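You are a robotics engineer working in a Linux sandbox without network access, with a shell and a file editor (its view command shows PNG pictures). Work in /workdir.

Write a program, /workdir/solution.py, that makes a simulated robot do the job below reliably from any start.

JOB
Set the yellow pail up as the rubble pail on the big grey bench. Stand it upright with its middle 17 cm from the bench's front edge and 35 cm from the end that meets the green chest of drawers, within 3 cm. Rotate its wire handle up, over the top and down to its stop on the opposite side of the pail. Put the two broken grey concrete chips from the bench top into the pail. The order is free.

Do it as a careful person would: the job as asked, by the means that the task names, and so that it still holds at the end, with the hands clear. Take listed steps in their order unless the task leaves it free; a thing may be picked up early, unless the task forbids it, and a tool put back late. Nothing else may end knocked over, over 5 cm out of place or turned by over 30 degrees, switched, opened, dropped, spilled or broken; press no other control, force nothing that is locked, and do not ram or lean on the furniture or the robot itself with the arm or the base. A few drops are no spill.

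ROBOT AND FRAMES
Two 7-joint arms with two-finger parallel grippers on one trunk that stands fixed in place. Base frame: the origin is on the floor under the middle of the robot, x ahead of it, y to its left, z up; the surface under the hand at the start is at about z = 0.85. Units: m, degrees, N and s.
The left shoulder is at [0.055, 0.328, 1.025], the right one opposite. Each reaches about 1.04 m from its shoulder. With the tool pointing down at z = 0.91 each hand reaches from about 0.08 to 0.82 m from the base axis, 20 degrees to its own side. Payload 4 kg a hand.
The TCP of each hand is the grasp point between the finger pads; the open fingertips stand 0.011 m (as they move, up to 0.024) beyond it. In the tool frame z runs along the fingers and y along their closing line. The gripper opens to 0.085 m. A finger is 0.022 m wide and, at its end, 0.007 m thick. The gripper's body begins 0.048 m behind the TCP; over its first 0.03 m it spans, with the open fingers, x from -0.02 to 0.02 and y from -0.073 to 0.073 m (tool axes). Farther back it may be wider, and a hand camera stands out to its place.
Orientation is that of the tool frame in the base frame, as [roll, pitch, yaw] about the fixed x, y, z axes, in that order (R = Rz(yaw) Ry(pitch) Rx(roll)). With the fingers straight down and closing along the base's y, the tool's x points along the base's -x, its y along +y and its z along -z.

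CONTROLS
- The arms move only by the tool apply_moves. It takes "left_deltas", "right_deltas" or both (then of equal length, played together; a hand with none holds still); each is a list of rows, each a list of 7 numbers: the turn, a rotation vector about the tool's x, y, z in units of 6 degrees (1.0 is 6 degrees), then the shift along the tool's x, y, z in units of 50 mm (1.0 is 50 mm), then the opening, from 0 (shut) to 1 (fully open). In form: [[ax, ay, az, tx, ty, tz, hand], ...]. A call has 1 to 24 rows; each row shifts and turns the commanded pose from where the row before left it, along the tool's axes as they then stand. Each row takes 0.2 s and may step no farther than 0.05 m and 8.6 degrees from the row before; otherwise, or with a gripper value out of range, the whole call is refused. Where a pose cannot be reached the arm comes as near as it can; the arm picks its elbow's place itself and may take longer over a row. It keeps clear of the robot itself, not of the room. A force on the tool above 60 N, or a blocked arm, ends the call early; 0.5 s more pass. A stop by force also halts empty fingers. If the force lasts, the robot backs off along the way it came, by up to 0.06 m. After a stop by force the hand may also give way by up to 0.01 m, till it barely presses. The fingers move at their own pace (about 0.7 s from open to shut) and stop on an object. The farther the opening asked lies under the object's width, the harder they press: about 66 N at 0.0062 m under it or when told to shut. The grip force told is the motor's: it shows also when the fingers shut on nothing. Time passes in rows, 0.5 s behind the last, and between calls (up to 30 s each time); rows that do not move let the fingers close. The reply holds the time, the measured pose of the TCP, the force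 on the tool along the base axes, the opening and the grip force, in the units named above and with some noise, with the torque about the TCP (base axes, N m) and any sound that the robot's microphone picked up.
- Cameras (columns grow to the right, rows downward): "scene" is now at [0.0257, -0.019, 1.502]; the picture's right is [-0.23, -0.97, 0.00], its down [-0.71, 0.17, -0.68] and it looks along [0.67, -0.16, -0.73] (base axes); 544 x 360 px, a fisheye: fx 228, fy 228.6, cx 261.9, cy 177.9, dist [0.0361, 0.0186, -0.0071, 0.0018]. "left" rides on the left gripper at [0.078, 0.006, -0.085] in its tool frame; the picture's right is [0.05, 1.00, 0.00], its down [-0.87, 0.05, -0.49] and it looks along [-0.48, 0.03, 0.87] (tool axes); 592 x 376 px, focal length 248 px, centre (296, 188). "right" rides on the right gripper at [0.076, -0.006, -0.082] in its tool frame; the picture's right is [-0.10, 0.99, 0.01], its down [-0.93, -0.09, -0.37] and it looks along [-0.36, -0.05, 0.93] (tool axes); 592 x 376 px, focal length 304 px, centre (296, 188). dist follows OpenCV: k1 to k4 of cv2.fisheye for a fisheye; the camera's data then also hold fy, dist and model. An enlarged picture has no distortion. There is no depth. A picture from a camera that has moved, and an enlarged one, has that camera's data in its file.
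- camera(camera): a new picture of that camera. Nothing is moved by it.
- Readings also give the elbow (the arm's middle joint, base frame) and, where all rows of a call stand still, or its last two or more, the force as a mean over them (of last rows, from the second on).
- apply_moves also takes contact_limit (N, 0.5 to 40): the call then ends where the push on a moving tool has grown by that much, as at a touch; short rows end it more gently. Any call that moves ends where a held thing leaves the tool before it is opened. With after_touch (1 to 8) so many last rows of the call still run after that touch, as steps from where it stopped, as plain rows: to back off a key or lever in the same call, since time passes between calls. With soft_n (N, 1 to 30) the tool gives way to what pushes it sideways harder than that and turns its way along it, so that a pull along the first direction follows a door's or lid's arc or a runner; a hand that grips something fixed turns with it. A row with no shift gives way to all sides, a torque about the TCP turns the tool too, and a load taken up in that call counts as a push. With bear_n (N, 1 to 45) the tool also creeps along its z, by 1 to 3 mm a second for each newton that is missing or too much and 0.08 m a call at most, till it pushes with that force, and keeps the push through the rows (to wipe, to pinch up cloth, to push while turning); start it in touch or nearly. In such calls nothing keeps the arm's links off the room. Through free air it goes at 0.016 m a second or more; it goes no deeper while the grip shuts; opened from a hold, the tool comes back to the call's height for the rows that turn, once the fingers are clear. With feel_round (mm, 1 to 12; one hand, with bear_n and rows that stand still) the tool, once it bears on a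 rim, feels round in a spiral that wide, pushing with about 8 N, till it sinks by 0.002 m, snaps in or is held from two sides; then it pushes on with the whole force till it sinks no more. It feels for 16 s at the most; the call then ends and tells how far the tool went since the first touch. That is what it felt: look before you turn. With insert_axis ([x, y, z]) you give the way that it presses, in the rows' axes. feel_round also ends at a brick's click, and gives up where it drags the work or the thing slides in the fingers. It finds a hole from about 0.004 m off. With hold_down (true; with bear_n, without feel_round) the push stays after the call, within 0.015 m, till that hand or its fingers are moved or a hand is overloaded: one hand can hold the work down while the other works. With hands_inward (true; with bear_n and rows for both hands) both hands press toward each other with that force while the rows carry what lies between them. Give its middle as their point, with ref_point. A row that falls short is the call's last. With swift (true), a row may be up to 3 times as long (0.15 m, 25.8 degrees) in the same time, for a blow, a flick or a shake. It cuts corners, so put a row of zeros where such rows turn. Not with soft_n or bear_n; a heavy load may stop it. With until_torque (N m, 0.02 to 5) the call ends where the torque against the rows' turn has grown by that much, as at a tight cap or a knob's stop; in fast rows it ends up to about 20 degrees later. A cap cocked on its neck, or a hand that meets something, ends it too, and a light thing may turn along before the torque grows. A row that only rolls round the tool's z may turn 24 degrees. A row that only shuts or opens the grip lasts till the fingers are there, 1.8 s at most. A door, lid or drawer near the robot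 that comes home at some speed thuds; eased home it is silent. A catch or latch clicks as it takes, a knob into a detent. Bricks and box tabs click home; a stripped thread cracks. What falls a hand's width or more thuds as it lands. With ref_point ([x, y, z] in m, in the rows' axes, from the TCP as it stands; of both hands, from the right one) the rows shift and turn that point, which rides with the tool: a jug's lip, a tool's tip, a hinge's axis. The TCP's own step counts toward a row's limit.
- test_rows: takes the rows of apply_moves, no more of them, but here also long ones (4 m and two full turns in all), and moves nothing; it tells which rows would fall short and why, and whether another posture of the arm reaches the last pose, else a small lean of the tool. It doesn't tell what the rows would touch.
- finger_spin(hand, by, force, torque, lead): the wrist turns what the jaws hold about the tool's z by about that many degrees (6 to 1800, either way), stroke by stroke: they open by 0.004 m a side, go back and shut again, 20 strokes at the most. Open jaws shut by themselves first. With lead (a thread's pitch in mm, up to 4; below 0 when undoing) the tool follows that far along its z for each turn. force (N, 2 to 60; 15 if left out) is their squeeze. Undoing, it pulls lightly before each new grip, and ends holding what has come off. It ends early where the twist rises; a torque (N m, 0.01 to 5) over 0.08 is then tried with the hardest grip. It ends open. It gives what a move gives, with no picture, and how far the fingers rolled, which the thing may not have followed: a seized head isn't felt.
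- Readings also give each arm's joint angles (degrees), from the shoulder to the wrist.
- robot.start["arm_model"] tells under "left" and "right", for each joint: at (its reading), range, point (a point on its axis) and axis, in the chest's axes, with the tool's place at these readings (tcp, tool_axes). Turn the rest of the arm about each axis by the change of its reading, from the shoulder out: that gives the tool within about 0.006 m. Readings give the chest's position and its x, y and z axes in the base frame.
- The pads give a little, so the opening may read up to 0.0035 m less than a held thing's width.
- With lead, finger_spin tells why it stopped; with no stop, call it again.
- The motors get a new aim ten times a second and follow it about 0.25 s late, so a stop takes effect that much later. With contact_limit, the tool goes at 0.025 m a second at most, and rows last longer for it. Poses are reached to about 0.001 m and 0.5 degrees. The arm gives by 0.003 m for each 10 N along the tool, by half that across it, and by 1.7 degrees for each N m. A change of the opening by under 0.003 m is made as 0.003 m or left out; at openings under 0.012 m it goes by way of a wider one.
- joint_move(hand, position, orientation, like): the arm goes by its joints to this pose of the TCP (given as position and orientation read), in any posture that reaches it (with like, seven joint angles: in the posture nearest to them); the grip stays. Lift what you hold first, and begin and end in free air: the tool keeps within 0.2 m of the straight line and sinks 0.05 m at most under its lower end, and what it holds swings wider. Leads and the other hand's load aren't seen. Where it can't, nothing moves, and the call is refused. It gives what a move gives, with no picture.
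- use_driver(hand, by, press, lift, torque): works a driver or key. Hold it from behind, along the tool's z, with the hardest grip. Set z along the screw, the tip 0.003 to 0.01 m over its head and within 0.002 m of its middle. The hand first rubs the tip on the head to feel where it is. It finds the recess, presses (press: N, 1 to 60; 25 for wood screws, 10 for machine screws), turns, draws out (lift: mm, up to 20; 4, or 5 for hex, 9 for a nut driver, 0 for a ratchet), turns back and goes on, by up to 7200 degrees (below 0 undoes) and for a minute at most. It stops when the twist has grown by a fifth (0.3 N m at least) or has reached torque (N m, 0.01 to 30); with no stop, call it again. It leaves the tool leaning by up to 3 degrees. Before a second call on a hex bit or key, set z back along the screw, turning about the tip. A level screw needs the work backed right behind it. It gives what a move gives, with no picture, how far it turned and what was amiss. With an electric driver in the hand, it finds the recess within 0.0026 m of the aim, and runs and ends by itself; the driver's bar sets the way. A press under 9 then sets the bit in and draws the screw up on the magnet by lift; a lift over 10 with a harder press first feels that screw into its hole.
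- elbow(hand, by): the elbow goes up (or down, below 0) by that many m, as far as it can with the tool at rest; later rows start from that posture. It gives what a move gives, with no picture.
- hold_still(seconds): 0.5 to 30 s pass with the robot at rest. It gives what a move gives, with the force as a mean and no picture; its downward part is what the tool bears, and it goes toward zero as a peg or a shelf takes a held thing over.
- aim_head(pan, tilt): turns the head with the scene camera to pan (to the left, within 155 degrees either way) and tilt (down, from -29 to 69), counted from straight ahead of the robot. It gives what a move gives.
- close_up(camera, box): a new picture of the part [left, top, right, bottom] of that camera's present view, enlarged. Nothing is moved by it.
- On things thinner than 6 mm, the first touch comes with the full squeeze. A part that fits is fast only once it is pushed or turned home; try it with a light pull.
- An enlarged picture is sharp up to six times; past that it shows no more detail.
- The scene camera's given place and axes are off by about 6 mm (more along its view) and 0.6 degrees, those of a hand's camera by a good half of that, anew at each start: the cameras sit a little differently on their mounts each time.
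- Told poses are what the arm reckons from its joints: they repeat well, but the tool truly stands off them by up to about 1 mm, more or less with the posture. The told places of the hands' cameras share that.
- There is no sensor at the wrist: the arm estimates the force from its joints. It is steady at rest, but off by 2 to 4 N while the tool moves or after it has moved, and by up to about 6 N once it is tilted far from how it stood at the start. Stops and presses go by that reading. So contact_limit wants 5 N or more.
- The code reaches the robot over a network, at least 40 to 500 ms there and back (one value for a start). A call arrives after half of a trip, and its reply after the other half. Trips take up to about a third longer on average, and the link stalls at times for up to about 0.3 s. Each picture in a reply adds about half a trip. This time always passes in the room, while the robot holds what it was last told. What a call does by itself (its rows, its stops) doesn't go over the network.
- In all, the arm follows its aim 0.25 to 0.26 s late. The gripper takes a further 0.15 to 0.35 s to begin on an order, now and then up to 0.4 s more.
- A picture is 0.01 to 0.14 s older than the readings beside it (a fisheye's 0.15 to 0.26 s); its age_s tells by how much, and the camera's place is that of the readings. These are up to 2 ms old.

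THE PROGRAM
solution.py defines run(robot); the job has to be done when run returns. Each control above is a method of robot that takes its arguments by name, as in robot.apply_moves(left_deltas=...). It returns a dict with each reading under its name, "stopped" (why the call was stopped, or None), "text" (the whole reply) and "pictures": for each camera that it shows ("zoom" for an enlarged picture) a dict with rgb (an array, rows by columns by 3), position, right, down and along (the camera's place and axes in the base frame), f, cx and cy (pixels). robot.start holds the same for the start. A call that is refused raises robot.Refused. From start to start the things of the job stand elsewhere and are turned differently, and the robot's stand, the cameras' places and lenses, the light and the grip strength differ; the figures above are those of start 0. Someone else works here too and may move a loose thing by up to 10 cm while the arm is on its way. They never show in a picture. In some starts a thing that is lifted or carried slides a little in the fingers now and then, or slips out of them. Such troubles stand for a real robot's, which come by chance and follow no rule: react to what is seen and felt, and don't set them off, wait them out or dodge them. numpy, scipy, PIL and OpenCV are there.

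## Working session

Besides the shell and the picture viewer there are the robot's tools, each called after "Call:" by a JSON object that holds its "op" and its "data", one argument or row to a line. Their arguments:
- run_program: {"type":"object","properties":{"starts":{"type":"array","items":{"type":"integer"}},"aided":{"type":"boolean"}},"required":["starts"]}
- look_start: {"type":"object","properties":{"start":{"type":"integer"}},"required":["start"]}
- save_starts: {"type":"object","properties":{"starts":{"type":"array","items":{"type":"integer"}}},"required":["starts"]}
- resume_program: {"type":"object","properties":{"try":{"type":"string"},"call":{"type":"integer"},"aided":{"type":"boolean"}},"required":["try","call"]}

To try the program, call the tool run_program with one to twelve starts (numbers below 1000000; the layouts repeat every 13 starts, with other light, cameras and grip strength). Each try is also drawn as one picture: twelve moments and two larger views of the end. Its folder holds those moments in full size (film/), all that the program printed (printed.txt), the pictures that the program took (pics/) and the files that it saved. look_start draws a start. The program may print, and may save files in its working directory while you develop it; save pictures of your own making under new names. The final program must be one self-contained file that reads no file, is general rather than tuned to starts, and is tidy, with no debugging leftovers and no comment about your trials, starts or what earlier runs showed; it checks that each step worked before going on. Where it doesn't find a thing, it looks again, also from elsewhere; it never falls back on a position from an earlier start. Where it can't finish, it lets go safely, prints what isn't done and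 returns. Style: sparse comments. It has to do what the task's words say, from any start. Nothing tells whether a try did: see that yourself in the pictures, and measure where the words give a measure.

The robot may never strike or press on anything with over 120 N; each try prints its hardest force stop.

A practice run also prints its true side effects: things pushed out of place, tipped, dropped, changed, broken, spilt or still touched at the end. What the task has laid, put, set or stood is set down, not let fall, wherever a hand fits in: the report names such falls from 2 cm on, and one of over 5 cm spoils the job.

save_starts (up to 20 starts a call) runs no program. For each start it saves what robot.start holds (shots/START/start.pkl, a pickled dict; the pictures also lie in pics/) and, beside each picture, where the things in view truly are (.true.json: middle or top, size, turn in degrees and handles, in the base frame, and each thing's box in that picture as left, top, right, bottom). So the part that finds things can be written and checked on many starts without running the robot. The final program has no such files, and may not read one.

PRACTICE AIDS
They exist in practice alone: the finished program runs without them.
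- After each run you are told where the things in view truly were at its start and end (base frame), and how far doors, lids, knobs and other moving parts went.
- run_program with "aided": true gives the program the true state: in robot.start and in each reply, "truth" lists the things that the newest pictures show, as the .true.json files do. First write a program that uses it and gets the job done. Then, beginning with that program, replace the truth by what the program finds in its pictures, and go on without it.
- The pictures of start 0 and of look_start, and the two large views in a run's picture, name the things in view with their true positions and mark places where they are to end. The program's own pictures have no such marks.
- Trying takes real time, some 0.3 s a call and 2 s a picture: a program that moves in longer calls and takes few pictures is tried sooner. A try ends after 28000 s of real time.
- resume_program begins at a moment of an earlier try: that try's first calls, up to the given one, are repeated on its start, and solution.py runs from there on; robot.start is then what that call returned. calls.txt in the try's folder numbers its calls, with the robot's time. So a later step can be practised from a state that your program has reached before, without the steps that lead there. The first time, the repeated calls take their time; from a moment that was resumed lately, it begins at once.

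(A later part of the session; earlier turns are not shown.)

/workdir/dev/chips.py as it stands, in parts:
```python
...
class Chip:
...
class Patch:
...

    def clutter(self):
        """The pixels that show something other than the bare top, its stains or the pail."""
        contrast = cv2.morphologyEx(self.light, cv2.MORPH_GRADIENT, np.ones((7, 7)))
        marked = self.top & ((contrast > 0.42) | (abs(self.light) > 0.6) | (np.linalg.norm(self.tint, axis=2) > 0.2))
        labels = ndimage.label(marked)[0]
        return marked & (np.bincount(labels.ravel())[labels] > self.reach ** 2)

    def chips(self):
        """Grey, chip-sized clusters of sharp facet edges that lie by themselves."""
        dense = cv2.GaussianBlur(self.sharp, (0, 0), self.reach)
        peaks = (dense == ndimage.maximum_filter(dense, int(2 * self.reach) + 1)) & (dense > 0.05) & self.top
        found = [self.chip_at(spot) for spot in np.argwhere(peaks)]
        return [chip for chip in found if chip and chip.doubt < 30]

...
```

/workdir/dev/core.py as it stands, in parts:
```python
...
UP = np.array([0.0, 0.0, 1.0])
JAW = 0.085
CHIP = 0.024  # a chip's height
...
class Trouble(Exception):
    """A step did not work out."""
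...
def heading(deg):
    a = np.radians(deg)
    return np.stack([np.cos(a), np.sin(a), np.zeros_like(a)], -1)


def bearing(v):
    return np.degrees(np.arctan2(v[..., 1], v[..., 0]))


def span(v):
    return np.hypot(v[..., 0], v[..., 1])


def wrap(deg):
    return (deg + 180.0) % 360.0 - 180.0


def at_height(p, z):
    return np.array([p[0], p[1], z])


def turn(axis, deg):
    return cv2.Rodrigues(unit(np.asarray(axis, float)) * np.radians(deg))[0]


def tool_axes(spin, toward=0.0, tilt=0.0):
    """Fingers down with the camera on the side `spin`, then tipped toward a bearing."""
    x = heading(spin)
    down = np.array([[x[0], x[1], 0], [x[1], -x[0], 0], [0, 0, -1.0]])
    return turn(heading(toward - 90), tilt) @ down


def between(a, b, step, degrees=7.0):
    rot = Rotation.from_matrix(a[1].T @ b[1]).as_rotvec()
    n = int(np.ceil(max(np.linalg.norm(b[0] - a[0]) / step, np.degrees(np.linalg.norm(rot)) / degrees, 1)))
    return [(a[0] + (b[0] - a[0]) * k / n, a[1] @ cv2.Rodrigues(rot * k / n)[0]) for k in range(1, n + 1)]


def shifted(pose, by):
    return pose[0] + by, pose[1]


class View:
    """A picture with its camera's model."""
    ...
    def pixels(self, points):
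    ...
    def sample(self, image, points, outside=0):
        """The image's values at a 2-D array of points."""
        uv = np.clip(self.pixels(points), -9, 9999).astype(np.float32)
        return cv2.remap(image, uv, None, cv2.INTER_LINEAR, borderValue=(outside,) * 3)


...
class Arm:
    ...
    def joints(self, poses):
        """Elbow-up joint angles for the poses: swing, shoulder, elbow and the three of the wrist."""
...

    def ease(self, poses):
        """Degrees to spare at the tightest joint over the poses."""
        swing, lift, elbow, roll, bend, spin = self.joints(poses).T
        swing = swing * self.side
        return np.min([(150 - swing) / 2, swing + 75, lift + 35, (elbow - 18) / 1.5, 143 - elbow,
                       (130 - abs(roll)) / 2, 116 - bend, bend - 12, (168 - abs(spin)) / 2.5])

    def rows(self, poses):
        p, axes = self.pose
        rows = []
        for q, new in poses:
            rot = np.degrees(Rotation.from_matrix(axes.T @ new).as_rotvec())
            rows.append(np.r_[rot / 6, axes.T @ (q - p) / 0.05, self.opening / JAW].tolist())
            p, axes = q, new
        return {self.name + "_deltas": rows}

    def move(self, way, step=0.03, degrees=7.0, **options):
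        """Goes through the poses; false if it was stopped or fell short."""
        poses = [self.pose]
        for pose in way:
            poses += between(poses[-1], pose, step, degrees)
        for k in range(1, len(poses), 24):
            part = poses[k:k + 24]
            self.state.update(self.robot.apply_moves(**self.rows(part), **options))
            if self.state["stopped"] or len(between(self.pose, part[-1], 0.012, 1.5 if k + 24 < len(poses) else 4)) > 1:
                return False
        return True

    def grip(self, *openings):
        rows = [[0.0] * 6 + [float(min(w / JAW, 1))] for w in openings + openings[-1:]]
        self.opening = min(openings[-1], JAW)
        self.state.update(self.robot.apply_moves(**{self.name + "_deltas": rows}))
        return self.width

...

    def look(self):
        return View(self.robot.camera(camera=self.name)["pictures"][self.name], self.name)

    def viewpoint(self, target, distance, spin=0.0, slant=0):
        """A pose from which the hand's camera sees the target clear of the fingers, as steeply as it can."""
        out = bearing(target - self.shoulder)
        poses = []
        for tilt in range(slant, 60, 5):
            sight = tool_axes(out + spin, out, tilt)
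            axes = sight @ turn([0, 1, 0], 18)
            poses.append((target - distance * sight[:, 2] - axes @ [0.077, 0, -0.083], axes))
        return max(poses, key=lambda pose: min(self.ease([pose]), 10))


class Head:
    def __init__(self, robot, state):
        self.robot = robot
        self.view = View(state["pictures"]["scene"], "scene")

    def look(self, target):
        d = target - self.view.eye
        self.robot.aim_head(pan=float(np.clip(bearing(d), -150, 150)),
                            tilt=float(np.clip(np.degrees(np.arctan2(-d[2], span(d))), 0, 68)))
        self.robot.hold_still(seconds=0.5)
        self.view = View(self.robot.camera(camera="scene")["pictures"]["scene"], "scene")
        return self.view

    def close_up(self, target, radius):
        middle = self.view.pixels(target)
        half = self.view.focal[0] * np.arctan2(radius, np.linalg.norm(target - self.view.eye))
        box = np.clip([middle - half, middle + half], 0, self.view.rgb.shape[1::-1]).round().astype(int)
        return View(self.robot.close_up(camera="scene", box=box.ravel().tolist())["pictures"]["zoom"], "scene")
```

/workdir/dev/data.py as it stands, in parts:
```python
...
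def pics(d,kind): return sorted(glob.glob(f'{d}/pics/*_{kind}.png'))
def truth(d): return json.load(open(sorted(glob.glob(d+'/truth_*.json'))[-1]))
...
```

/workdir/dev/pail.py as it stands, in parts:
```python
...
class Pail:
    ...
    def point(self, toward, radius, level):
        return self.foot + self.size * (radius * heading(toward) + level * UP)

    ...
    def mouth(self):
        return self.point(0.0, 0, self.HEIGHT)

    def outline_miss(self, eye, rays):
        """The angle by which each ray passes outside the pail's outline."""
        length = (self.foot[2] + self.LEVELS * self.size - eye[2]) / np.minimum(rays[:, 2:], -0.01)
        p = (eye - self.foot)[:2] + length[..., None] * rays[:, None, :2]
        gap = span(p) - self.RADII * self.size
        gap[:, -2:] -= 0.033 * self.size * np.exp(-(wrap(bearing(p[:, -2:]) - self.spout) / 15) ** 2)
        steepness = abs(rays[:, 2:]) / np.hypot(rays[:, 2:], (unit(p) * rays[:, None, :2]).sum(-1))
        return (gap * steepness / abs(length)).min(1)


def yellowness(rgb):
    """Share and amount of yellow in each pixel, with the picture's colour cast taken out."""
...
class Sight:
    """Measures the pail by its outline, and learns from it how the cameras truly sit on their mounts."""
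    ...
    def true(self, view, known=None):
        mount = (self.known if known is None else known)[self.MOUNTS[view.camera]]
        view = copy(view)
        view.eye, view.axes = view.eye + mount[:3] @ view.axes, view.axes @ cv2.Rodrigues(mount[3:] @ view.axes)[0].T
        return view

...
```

View /workdir/v/a.png

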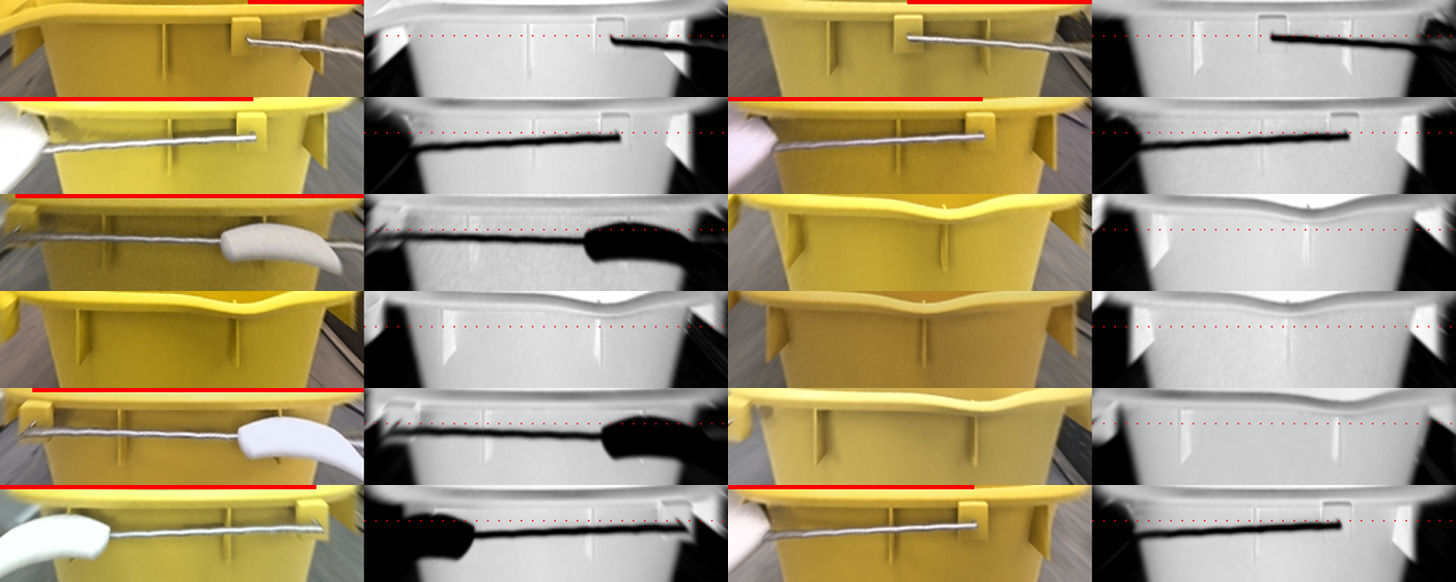

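```bash
cd /workdir && cat >> dev/pail.py <<'EOF'


def handle_side(view, pail):
    """The bearing, counted from the spout, toward which the handle lies on its stop; None if it can't be seen to."""
    around = bearing(view.eye - pail.foot) + np.arange(-50.0, 50)
    levels = np.r_[0.74, np.arange(0.81, 0.89, 0.004)]
    strip = view.sample(yellowness(view.rgb)[0], np.array([pail.point(around, 0.51, level) for level in levels]))
    wall, wire = strip[0] > 0.3, strip[1:].min(0) < 0.6 * strip[0]
    for side in (0, 180):
        across = np.cos(np.radians(around - pail.spout - side))
        telling = wall & (abs(across) > 0.08)
        if telling.sum() > 25 and np.mean((wire == (across > 0))[telling]) > 0.85:
            return side
    return None
EOF
python3 - <<'EOF'
s=open('/workdir/dev/core.py').read()
s=s.replace('''def shifted(pose, by):
    return pose[0] + by, pose[1]
''','''def densely(way, step, degrees=7.0):
    return way[:1] + [pose for a, b in zip(way, way[1:]) for pose in between(a, b, step, degrees)]


def shifted(pose, by):
    return pose[0] + by, pose[1]


def fingertip(opening):
    """How far the fingers reach beyond the TCP; they swing on links."""
    return np.sqrt(0.057 ** 2 - (opening / 2 - 0.005) ** 2) - 0.032
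''')
s=s.replace('''    def ease(self, poses):
        """Degrees to spare at the tightest joint over the poses."""''','''    def ease(self, poses):
        """For each pose, the degrees to spare at its tightest joint."""''').replace("(168 - abs(spin)) / 2.5])","(168 - abs(spin)) / 2.5], 0)")
s=s.replace('''    def rows(self, poses):''','''    def easiest(self, poses):
        """The first pose that is well within reach, or else the best."""
        return poses[np.minimum(self.ease(poses), 9).argmax()]

    def over(self, pose, height):
        """A pose at that height above the given one, drawn in and leaning as far as the reach requires."""
        out = bearing(pose[0] - self.shoulder)
        return self.easiest([(at_height(pose[0] - 0.012 * k * heading(out), height), turn(heading(out - 90), 4 * k) @ pose[1])
                             for k in range(9)])

    def balls(self, poses, opening):
        """Middles and radii of balls that enclose the hand and the forearm at each pose."""
        half = opening / 2
        finger = (half + 0.002, fingertip(opening) - 0.008, 0.012), (half + 0.008, -0.025, 0.018), (0.05, -0.07, 0.025)
        hand = np.array([(0, side * y, z, r) for y, z, r in finger for side in (1, -1)]
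                        + [(0.075, 0, -0.095, 0.033), (0.07, 0, -0.13, 0.038), (-0.01, 0, -0.12, 0.048)]
                        + [(0, 0, z, 0.047) for z in np.arange(-0.16, -0.32, -0.03)])
        middles = np.array([p + hand[:, :3] @ axes.T for p, axes in poses])
        swing, lift, elbow = self.joints(poses)[:, :3].T
        slope = np.radians(lift + elbow)[:, None]
        forearm = np.sin(slope) * heading(swing) + np.cos(slope) * UP
        back = np.arange(0.04, 0.3, 0.04)
        return (np.concatenate([middles, middles[:, -1:] - forearm[:, None] * back[:, None]], 1),
                np.r_[hand[:, 3], np.full(len(back), 0.045)])

    def rows(self, poses):''')
s=s.replace('''        poses = [self.pose]
        for pose in way:
            poses += between(poses[-1], pose, step, degrees)
''','''        poses = densely([self.pose] + way, step, degrees)
''')
s=s.replace('''    def grip(self, *openings):''','''    def withdraw(self, way, step=0.03):
        """Back to the beginning of a way, from wherever on it the hand is."""
        poses = densely(way, step)
        here = np.argmin([np.linalg.norm(p - self.pose[0]) for p, _ in poses])
        return self.move(poses[max(here - 1, 0)::-1], 1.5 * step, 8)

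    def raise_elbow(self):
        if abs(self.state[self.name + "_joint angles"][2]) > 12:
            self.state.update(self.robot.elbow(hand=self.name, by=0.2))

    def grip(self, *openings):''')
i=s.index("    def look(self):"); j=s.index("class Head")
s=s[:i]+'''    def look(self):
        return View(self.robot.camera(camera=self.name)["pictures"][self.name], self.name)

    def viewpoint(self, target, height, spin=0.0, slant=0):
        """A pose at that height from which the camera sees the target clear of the fingers, as steeply as it can."""
        out = bearing(target - self.shoulder)
        poses = []
        for tilt in range(slant, 55, 5):
            gaze = tool_axes(out + spin, out, tilt)
            axes = gaze @ turn([0, 1, 0], 18)
            near = target - axes @ [0.077, 0, -0.083]
            poses.append((near + gaze[:, 2] * (height - near[2]) / gaze[2, 2], axes))
        return self.easiest(poses)


'''
open('/workdir/dev/core.py','w').write(s.rstrip()+'\n')
s=open('/workdir/dev/pail.py').read()
s=s.replace('''    def outline_miss(self''','''    def clearance(self, middles, radii):
        """The least gap between the balls and the wall, with room for the handle outside it."""
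        low, high = self.size * np.array([[0.36, 0], [0.475, self.HEIGHT]])
        p = np.stack([span(middles - self.foot), middles[..., 2] - self.foot[2]], -1)
        share = np.clip((p - low) @ (high - low) / ((high - low) ** 2).sum(), 0, 1)
        wall = span(p - low - share[..., None] * (high - low)) - 0.004
        handle = span(p - self.size * np.array([self.HANDLE, self.PIVOT])) - 0.013
        return (np.minimum(wall, handle) - radii).min()

    def outline_miss(self''')
open('/workdir/dev/pail.py','w').write(s)
s=open('/workdir/dev/chips.py').read()
i=s.index("    def clutter(self)"); j=s.index("    def chips(self)")
s=s[:i]+'''    def room(self, contrast, without=None):
        """For each pixel, how far it is from anything but the bare top, the pail and the chip given."""
        edges = cv2.morphologyEx(self.light, cv2.MORPH_GRADIENT, np.ones((7, 7))) > contrast
        things = self.top & (edges | (np.linalg.norm(self.tint, axis=2) > 0.2))
        if without:
            things &= span(self.pixels - self.view.pixels(without.middle)) * self.scale > 0.03
        labels = ndimage.label(things)[0]
        things &= np.bincount(labels.ravel())[labels] > self.reach ** 2
        distance = cv2.distanceTransform(np.uint8(~things), cv2.DIST_L2, 5)
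        return np.float32(np.minimum(distance * self.scale, 1))

'''+s[j:]
open('/workdir/dev/chips.py','w').write(s)
EOF
cat > dev/plan.py <<'EOF'


# ---------------------------------------------------------------- ways for the hands

def way_to_chip(arm, chip, pail, height, patch=None):
    """The cost of the best way down to a chip, and the way; None if there is none."""
    out = bearing(chip.middle - arm.shoulder)
    room = patch.room(0.22, chip) if patch else None
    ways = []
    for spin, tilt in product(out + np.arange(-135, 136, 15), (0, -10, 10, -20, 20, 30, 40, 48)):
        axes = tool_axes(spin, spin, tilt)
        tip = at_height(chip.middle + 0.009 * axes[:, 2], pail.foot[2] + 0.003 + 0.011 * abs(axes[2, 0]))
        grasp = tip - fingertip(0.03) * axes[:, 2], axes
        if arm.ease([grasp])[0] < 3:
            continue
        way = [arm.over(grasp, height), shifted(grasp, 0.09 * UP), shifted(grasp, 0.03 * UP), grasp]
        poses = densely(way, 0.04)
        middles, radii = arm.balls(poses, ROUND_CHIP)
        ease, gap = arm.ease(poses).min(), pail.clearance(middles, radii)
        if ease < 2 or gap < 0.012:
            continue
        cost = abs(tilt) / 10 + 250 * chip.oblong * np.sin(np.radians(spin - chip.lengthwise)) ** 2 + abs(spin - out) / 200
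        cost += max(8 - ease, 0) / 3 + 150 * max(0.035 - gap, 0)
        if patch:
            low = middles[..., 2] - radii < pail.foot[2] + 0.075
            cost += 400 * max(0.012 - (patch.view.sample(room, middles, 1) - radii)[low].min(), 0)
        ways.append((cost, way))
    return min(ways, key=lambda entry: entry[0], default=None)


def way_into_pail(arm, pail, height, taken):
    """The cost of the best way down to a free place on the pail's floor, and the way; None if there is none."""
    out = bearing(pail.foot - arm.shoulder)
    spots = np.vstack([pail.point(out + np.arange(0.0, 360, step), radius, pail.FLOOR)
                       for radius, step in ((0, 360), (0.08, 60), (0.15, 45))])
    spots = [spot for spot in spots if all(span(spot - other) > 0.042 for other in taken)]
    ways = []
    for spot, spin, tilt in product(spots, out + np.arange(-135, 136, 45), (0, 8, 16)):
        axes = tool_axes(spin, out, tilt)
        bottom = spot - fingertip(0.03) * axes[:, 2], axes
        if arm.ease([bottom])[0] < 3:
            continue
        line = [bottom[0] + axes[:, 2] * (z - bottom[0][2]) / axes[2, 2] for z in np.linspace(height, bottom[0][2], 4)[:3]]
        leans = [tool_axes(spin, out, lean) for lean in range(tilt, 45, 4)]
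        way = [arm.easiest([(p, lean) for lean in leans], 4) for p in line] + [shifted(bottom, 0.035 * UP), bottom]
        poses = densely(way, 0.04)
        middles, radii = arm.balls(poses, 0.055)
        ease, gap = arm.ease(poses).min(), pail.clearance(middles, radii)
        beside = min([span(middles[-1, :2] - other).min() for other in taken], default=1)
        if ease > 2 and gap > 0.008:
            ways.append((150 * max(0.035 - gap, 0) + 200 * max(0.042 - beside, 0) + tilt / 20 + abs(spin - out) / 300, way))
    return min(ways, key=lambda entry: entry[0], default=None)


def rim_grasp(pail, toward, facing, lean):
    """Fingers astride the wall; they slant more than it does, as the pail sags in them."""
    spin = toward + 90 * facing
    axes = turn(heading(toward + 90), 12) @ tool_axes(spin, spin, lean)
    return pail.point(toward, 0.466, pail.HEIGHT) - 0.028 * np.cos(np.radians(lean)) * UP, axes


def fork_way(pail, side, facing, lean, droop, further=0.0):
    """The poses of the open fingers that lift the handle's grip from one side, lead it over and lower it."""
    out, axis = heading(pail.spout + side), facing * heading(pail.spout + side + 90)
    cos, sin = heading(lean)[:2]

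    def spoke(deg):
        return heading(deg)[:2] @ [out, UP]

    def fork(angle, opening, depth, play=0.0):
        slope = droop + angle * (1 - droop / 90)
        back, onward = spoke(slope), spoke(slope + 90) * np.sign(90 - angle)
        z, x = sin * axis - cos * back, sin * back + cos * axis
        corner = fingertip(opening) * z - 0.011 * np.sign(sin) * x
        depth += GRIP * np.tan(np.radians(abs(slope - angle)))
        grip = pail.point(0.0, 0, pail.PIVOT) + (pail.HANDLE * pail.size + further) * spoke(angle)
        aside = (opening / 2 - GRIP - play) * (opening == WIDE_FORK)
        return grip + aside * onward - depth * back - corner, np.c_[x, np.cross(z, x), z]

    rising = (-3, -0.05, 0.008), (-3, 0, 0.008), (0, 0, 0), (8, 0, 0), (16, 0, 0), (24, 0.006, 0), (36, 0.013, 0)
    return ([fork(angle, WIDE_FORK, *more) for angle, *more in rising],
            [fork(angle, NARROW_FORK, 0.026) for angle in range(54, 127, 8)],
            [fork(180 - angle, WIDE_FORK, *more) for angle, *more in rising[::-1]])


def best_fork(arms, pail, side):
    """The ease of the best way to lay the handle over, the arm for it and the slants of its fingers."""
    options = []
    for arm, lean, droop in product(arms, (12, 24, 36, 48), (10, 22, 34)):
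        facing = np.sign(heading(pail.spout + side + 90) @ (pail.foot - arm.shoulder))
        ease = arm.ease(sum(fork_way(pail, side, facing, lean, droop), [])).min()
        options.append((min(ease, 15) - lean / 24 - droop / 12, ease, arm, (facing, lean, droop)))
    return max(options, key=lambda option: option[0])[1:]
EOF
sed -i 's/    def easiest(self, poses):/    def easiest(self, poses, enough=9):/; s/np.minimum(self.ease(poses), 9)/np.minimum(self.ease(poses), enough)/' dev/core.py
sed -i 's/^JAW = 0.085/JAW, ROUND_CHIP, ROUND_RIM, WIDE_FORK, NARROW_FORK = 0.085, 0.068, 0.06, 0.08, 0.032  # openings\nGRIP = 0.009  # radius of the handle'"'"'s grip/' dev/core.py
cat > dev/off.py <<'EOF'
import sys,time,pickle; sys.path.insert(0,'/workdir/dev')
from core import *; from data import *
for f in ('pail','bench','chips','plan'): exec(open(f'/workdir/dev/{f}.py').read())
np.set_printoptions(precision=3,suppress=True,linewidth=170)
S=pickle.load(open('/workdir/dev/sights.pkl','rb'))
st=pickle.load(open('/workdir/shots/0/start.pkl','rb')); arms=[Arm(None,st,n) for n in ('left','right')]
PAILS={}
for d in RUNS:
    T=truth(d)['bucket']; PAILS[int(d.split('start')[1])]=Pail(at_height(T['centre'],T['foot_top_z'][0]),T['size'][0],T['yaw']+90)
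EOF
export OMP_NUM_THREADS=1; python3 - <<'EOF'
exec(open('/workdir/dev/off.py').read())
for d in RUNS:
    s=int(d.split('start')[1]); sg=Sight(); sg.known,sg.spread=S[s]
    print(handle_side(sg.true(View(pic(pics(d,'zoom')[0]),'scene')),PAILS[s]),end=' ')
print()
for s in (0,1,3,5,8):
    p=PAILS[s]; g=at_height(GOALS[s],p.foot[2]); t=time.time()
    r=[best_fork(arms,replace(p,foot=g,spout=a),0) for a in range(0,180,15)]
    print(s,' '.join('%d:%s%.0f/%d/%d'%(a,x[1].name[0],x[0],*x[2][1:]) for a,x in zip(range(0,180,15),r)),'%.1fs'%(time.time()-t))
f=lambda w: '  - ' if w is None else '%4.1f'%w[0]
for s,p in PAILS.items():
    g=replace(p,foot=at_height(GOALS[s],p.foot[2])); h=p.mouth[2]+.06; t=time.time()
    print(s,'chips',[[f(way_to_chip(a,Chip(at_height(c,p.foot[2]+.012),0,0,0),p,h)) for a in arms] for c in CHIPS[s]],'in',[[f(way_into_pail(a,q,h,[])) for a in arms] for q in (p,g)],'%.1fs'%(time.time()-t))
EOF
```

```text
180 180 180 180 180 180 180 180 180 180 180 180 
0 0:r-12/36/10 15:r-12/48/22 30:l-12/48/10 45:l5/48/34 60:l8/36/34 75:l13/24/34 90:l15/48/34 105:l-2/48/34 120:r-12/12/10 135:r-5/48/34 150:r-12/12/10 165:r-12/24/10 0.5s
1 0:r-12/36/10 15:r-12/36/34 30:r-13/48/10 45:l-12/48/22 60:l9/48/34 75:l15/36/34 90:l18/48/10 105:l18/48/22 120:l6/48/34 135:r-12/12/10 150:r-12/12/10 165:r-12/12/22 0.5s
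3 0:r-12/36/10 15:r-12/48/22 30:r-13/48/34 45:l-12/36/10 60:l12/48/34 75:l15/48/10 90:l20/48/10 105:l16/48/34 120:r-12/12/10 135:r-12/12/10 150:r-12/12/10 165:r-12/24/10 0.5s
5 0:r-12/48/10 15:r-12/48/34 30:l-13/48/22 45:l1/48/34 60:l4/36/34 75:l10/36/34 90:l16/36/34 105:l10/48/34 120:l-2/48/34 135:r-12/12/10 150:r-13/12/22 165:r-12/24/34 0.5s
8 0:l-10/36/34 15:r-22/48/34 30:r-18/48/10 45:r-12/48/22 60:r-12/48/34 75:r-21/48/34 90:l-9/36/34 105:l-0/36/34 120:l8/36/34 135:l10/36/34 150:l7/36/34 165:l-1/36/34 0.5s
0 chips [[' 2.0', ' 0.0'], [' 4.2', ' 3.4']] in [['  - ', ' 0.9'], [' 0.9', ' 2.0']] 1.3s
1 chips [[' 3.0', ' 5.9'], ['  - ', '  - ']] in [['  - ', ' 1.4'], [' 1.4', '  - ']] 1.2s
2 chips [['  - ', '  - '], [' 2.9', ' 2.4']] in [['  - ', ' 0.1'], [' 0.1', '  - ']] 1.3s
3 chips [[' 4.8', ' 6.6'], [' 0.0', ' 0.0']] in [['  - ', ' 0.6'], [' 0.6', '  - ']] 1.1s
4 chips [[' 2.0', ' 3.0'], [' 1.0', ' 0.0']] in [['  - ', ' 2.3'], [' 2.3', '  - ']] 1.1s
5 chips [[' 3.6', '  - '], [' 1.9', ' 2.1']] in [[' 2.0', ' 1.0'], [' 1.0', ' 3.2']] 1.6s
7 chips [[' 4.8', ' 8.5'], [' 5.0', ' 3.2']] in [['  - ', ' 0.3'], [' 0.3', ' 3.2']] 1.5s
8 chips [[' 0.0', ' 7.1'], [' 0.4', ' 1.1']] in [[' 1.0', ' 2.1'], [' 1.0', '  - ']] 1.4s
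9 chips [[' 2.0', ' 2.0'], [' 2.1', ' 1.2']] in [['  - ', ' 2.5'], [' 2.5', '  - ']] 1.2s
10 chips [[' 1.5', ' 1.3'], [' 0.0', ' 0.0']] in [['  - ', ' 2.7'], [' 2.7', '  - ']] 1.4s
11 chips [[' 4.0', ' 5.0'], [' 3.7', '  - ']] in [['  - ', ' 0.2'], [' 0.2', '  - ']] 1.2s
12 chips [[' 1.0', ' 1.0'], [' 0.0', ' 0.0']] in [['  - ', ' 0.5'], [' 0.5', ' 3.7']] 1.4s
```

```bash
cd /workdir && python3 - <<'EOF'
s=open('/workdir/dev/core.py').read()
i=s.index("    def over(self"); j=s.index("    def balls(")
s=s[:i]+'''    def descent(self, pose, height):
        """A way from that height down to the pose, about along the fingers, leaning where the reach requires it."""
        end, axes = pose
        back = -at_height(axes[:, 2], -max(0.9, abs(axes[2, 2]), 2.2 * span(axes[:, 2])))
        across = heading(bearing(end - self.shoulder) - 90)
        leans = [turn(across, lean) @ axes for lean in range(0, 41, 4)]
        line = [end + back * rise / back[2] for rise in np.linspace(height - end[2], 0.035, 4)]
        return [self.easiest([(p, lean) for lean in leans], 4) for p in line[:3]] + [(line[3], axes), pose]

'''+s[j:]
open('/workdir/dev/core.py','w').write(s)
s=open('/workdir/dev/plan.py').read()
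s=s.replace("[arm.over(grasp, height), shifted(grasp, 0.09 * UP), shifted(grasp, 0.03 * UP), grasp]","arm.descent(grasp, height)")
i=s.index("        line = [bottom"); j=s.index("        poses = densely(way, 0.04)\n        middles, radii = arm.balls(poses, 0.055)")
s=s[:i]+"        way = arm.descent(bottom, height)\n"+s[j:]
s+='''

def best_carry(arms, pail, side, goal, spouts):
    """The arm and the hand's poses that bring the pail nearest to the goal, with its spout toward a given bearing."""
    options = []
    free = [a + side + 180 for a in range(-60, 61, 15) if abs(wrap(a + side + 180)) > 20]
    twists = [wrap(spout - pail.spout) * part for spout in spouts for part in (1, 0.7, 0.4)] + [0]
    for arm, toward, facing, lean in product(arms, free, (1, -1), (0, 12, 24, 36)):
        grasp = rim_grasp(pail, pail.spout + toward, facing, lean)
        if arm.ease([grasp])[0] < 5:
            continue
        for share, twist in product((1, 0.7, 0.4), twists):
            carried = []
            for k in np.linspace(0, 1, 9):
                spun = turn(UP, k * twist)
                carried.append((pail.foot + k * share * (goal - pail.foot) + spun @ (grasp[0] - pail.foot), spun @ grasp[1]))
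            ease = arm.ease(carried + [shifted(carried[k], -0.07 * carried[k][1][:, 2]) for k in (0, -1)]).min()
            turn_left = min(abs(wrap(spout - pail.spout - twist)) for spout in spouts)
            way_left = (1 - share) * span(goal - pail.foot)
            if ease > 2:
                options.append((turn_left / 5 + 30 * way_left + lean / 20 + abs(twist) / 100 - min(ease, 12) / 4, arm, carried))
    if not options:
        raise Trouble("the pail's rim is out of reach")
    return min(options, key=lambda option: option[0])[1:]
'''
open('/workdir/dev/plan.py','w').write(s)
EOF
export OMP_NUM_THREADS=1; python3 - <<'EOF'
exec(open('/workdir/dev/off.py').read())
f=lambda w: '  - ' if w is None else '%4.1f'%w[0]
for s,p in PAILS.items():
    g=replace(p,foot=at_height(GOALS[s],p.foot[2])); h=p.mouth[2]+.06; t=time.time()
    print(s,'chips',[[f(way_to_chip(a,Chip(at_height(c,p.foot[2]+.012),0,0,0),p,h)) for a in arms] for c in CHIPS[s]],end=' ')
    w=bearing(g.foot-arms[0].shoulder)+90
    for k in range(3):
        a,c=best_carry(arms,p,180,g.foot,(w,w+180)); Q=c[-1][1]@c[0][1].T
        p=replace(p,foot=c[-1][0]-Q@(c[0][0]-p.foot),spout=p.spout+bearing(Q[:,0]))
        left=span(p.foot-g.foot),wrap(2*(p.spout-w))/2
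        print(a.name,'tw %.0f tilt %.0f ease %.0f left %.2f %.0f;'%(bearing(Q[:,0]),np.degrees(np.arccos(-c[0][1][2,2])),a.ease(c).min(),*left),end=' ')
        if left[0]<.01 and abs(left[1])<12: break
    print('%.1fs'%(time.time()-t))
EOF
```

```text
0 chips [[' 1.0', ' 0.6'], [' 3.1', ' 1.4']] right tw -4 tilt 38 ease 13 left 0.00 0; 0.5s
1 chips [[' 3.0', ' 6.2'], [' 3.2', ' 5.8']] left tw 13 tilt 17 ease 20 left 0.00 -0; 0.4s
2 chips [['  - ', ' 5.3'], [' 2.1', ' 1.2']] right tw -8 tilt 12 ease 20 left 0.00 0; 0.5s
3 chips [[' 4.8', ' 7.4'], [' 0.4', ' 0.0']] right tw -9 tilt 38 ease 20 left 0.00 -0; 0.5s
4 chips [[' 2.0', ' 2.0'], [' 1.0', ' 1.0']] right tw 78 tilt 38 ease 12 left 0.00 -0; 0.4s
5 chips [[' 2.7', ' 5.5'], [' 1.4', ' 1.2']] left tw 86 tilt 12 ease 22 left 0.00 0; 0.7s
7 chips [[' 4.1', ' 5.5'], [' 2.6', ' 2.5']] right tw 79 tilt 12 ease 22 left 0.00 0; 0.7s
8 chips [[' 0.0', ' 7.9'], [' 0.4', ' 1.0']] left tw 116 tilt 12 ease 14 left 0.00 0; 0.7s
9 chips [[' 2.0', ' 2.0'], [' 1.1', ' 1.1']] left tw 73 tilt 38 ease 19 left 0.00 0; 0.4s
10 chips [[' 1.3', ' 1.3'], [' 0.0', ' 0.0']] right tw 77 tilt 27 ease 16 left 0.00 0; 0.7s
11 chips [[' 4.0', ' 5.0'], [' 2.9', ' 2.5']] right tw -33 tilt 17 ease 18 left 0.00 -0; 0.4s
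12 chips [[' 1.0', ' 0.2'], [' 1.0', ' 0.9']] right tw 0 tilt 12 ease 21 left 0.00 0; 0.7s
```

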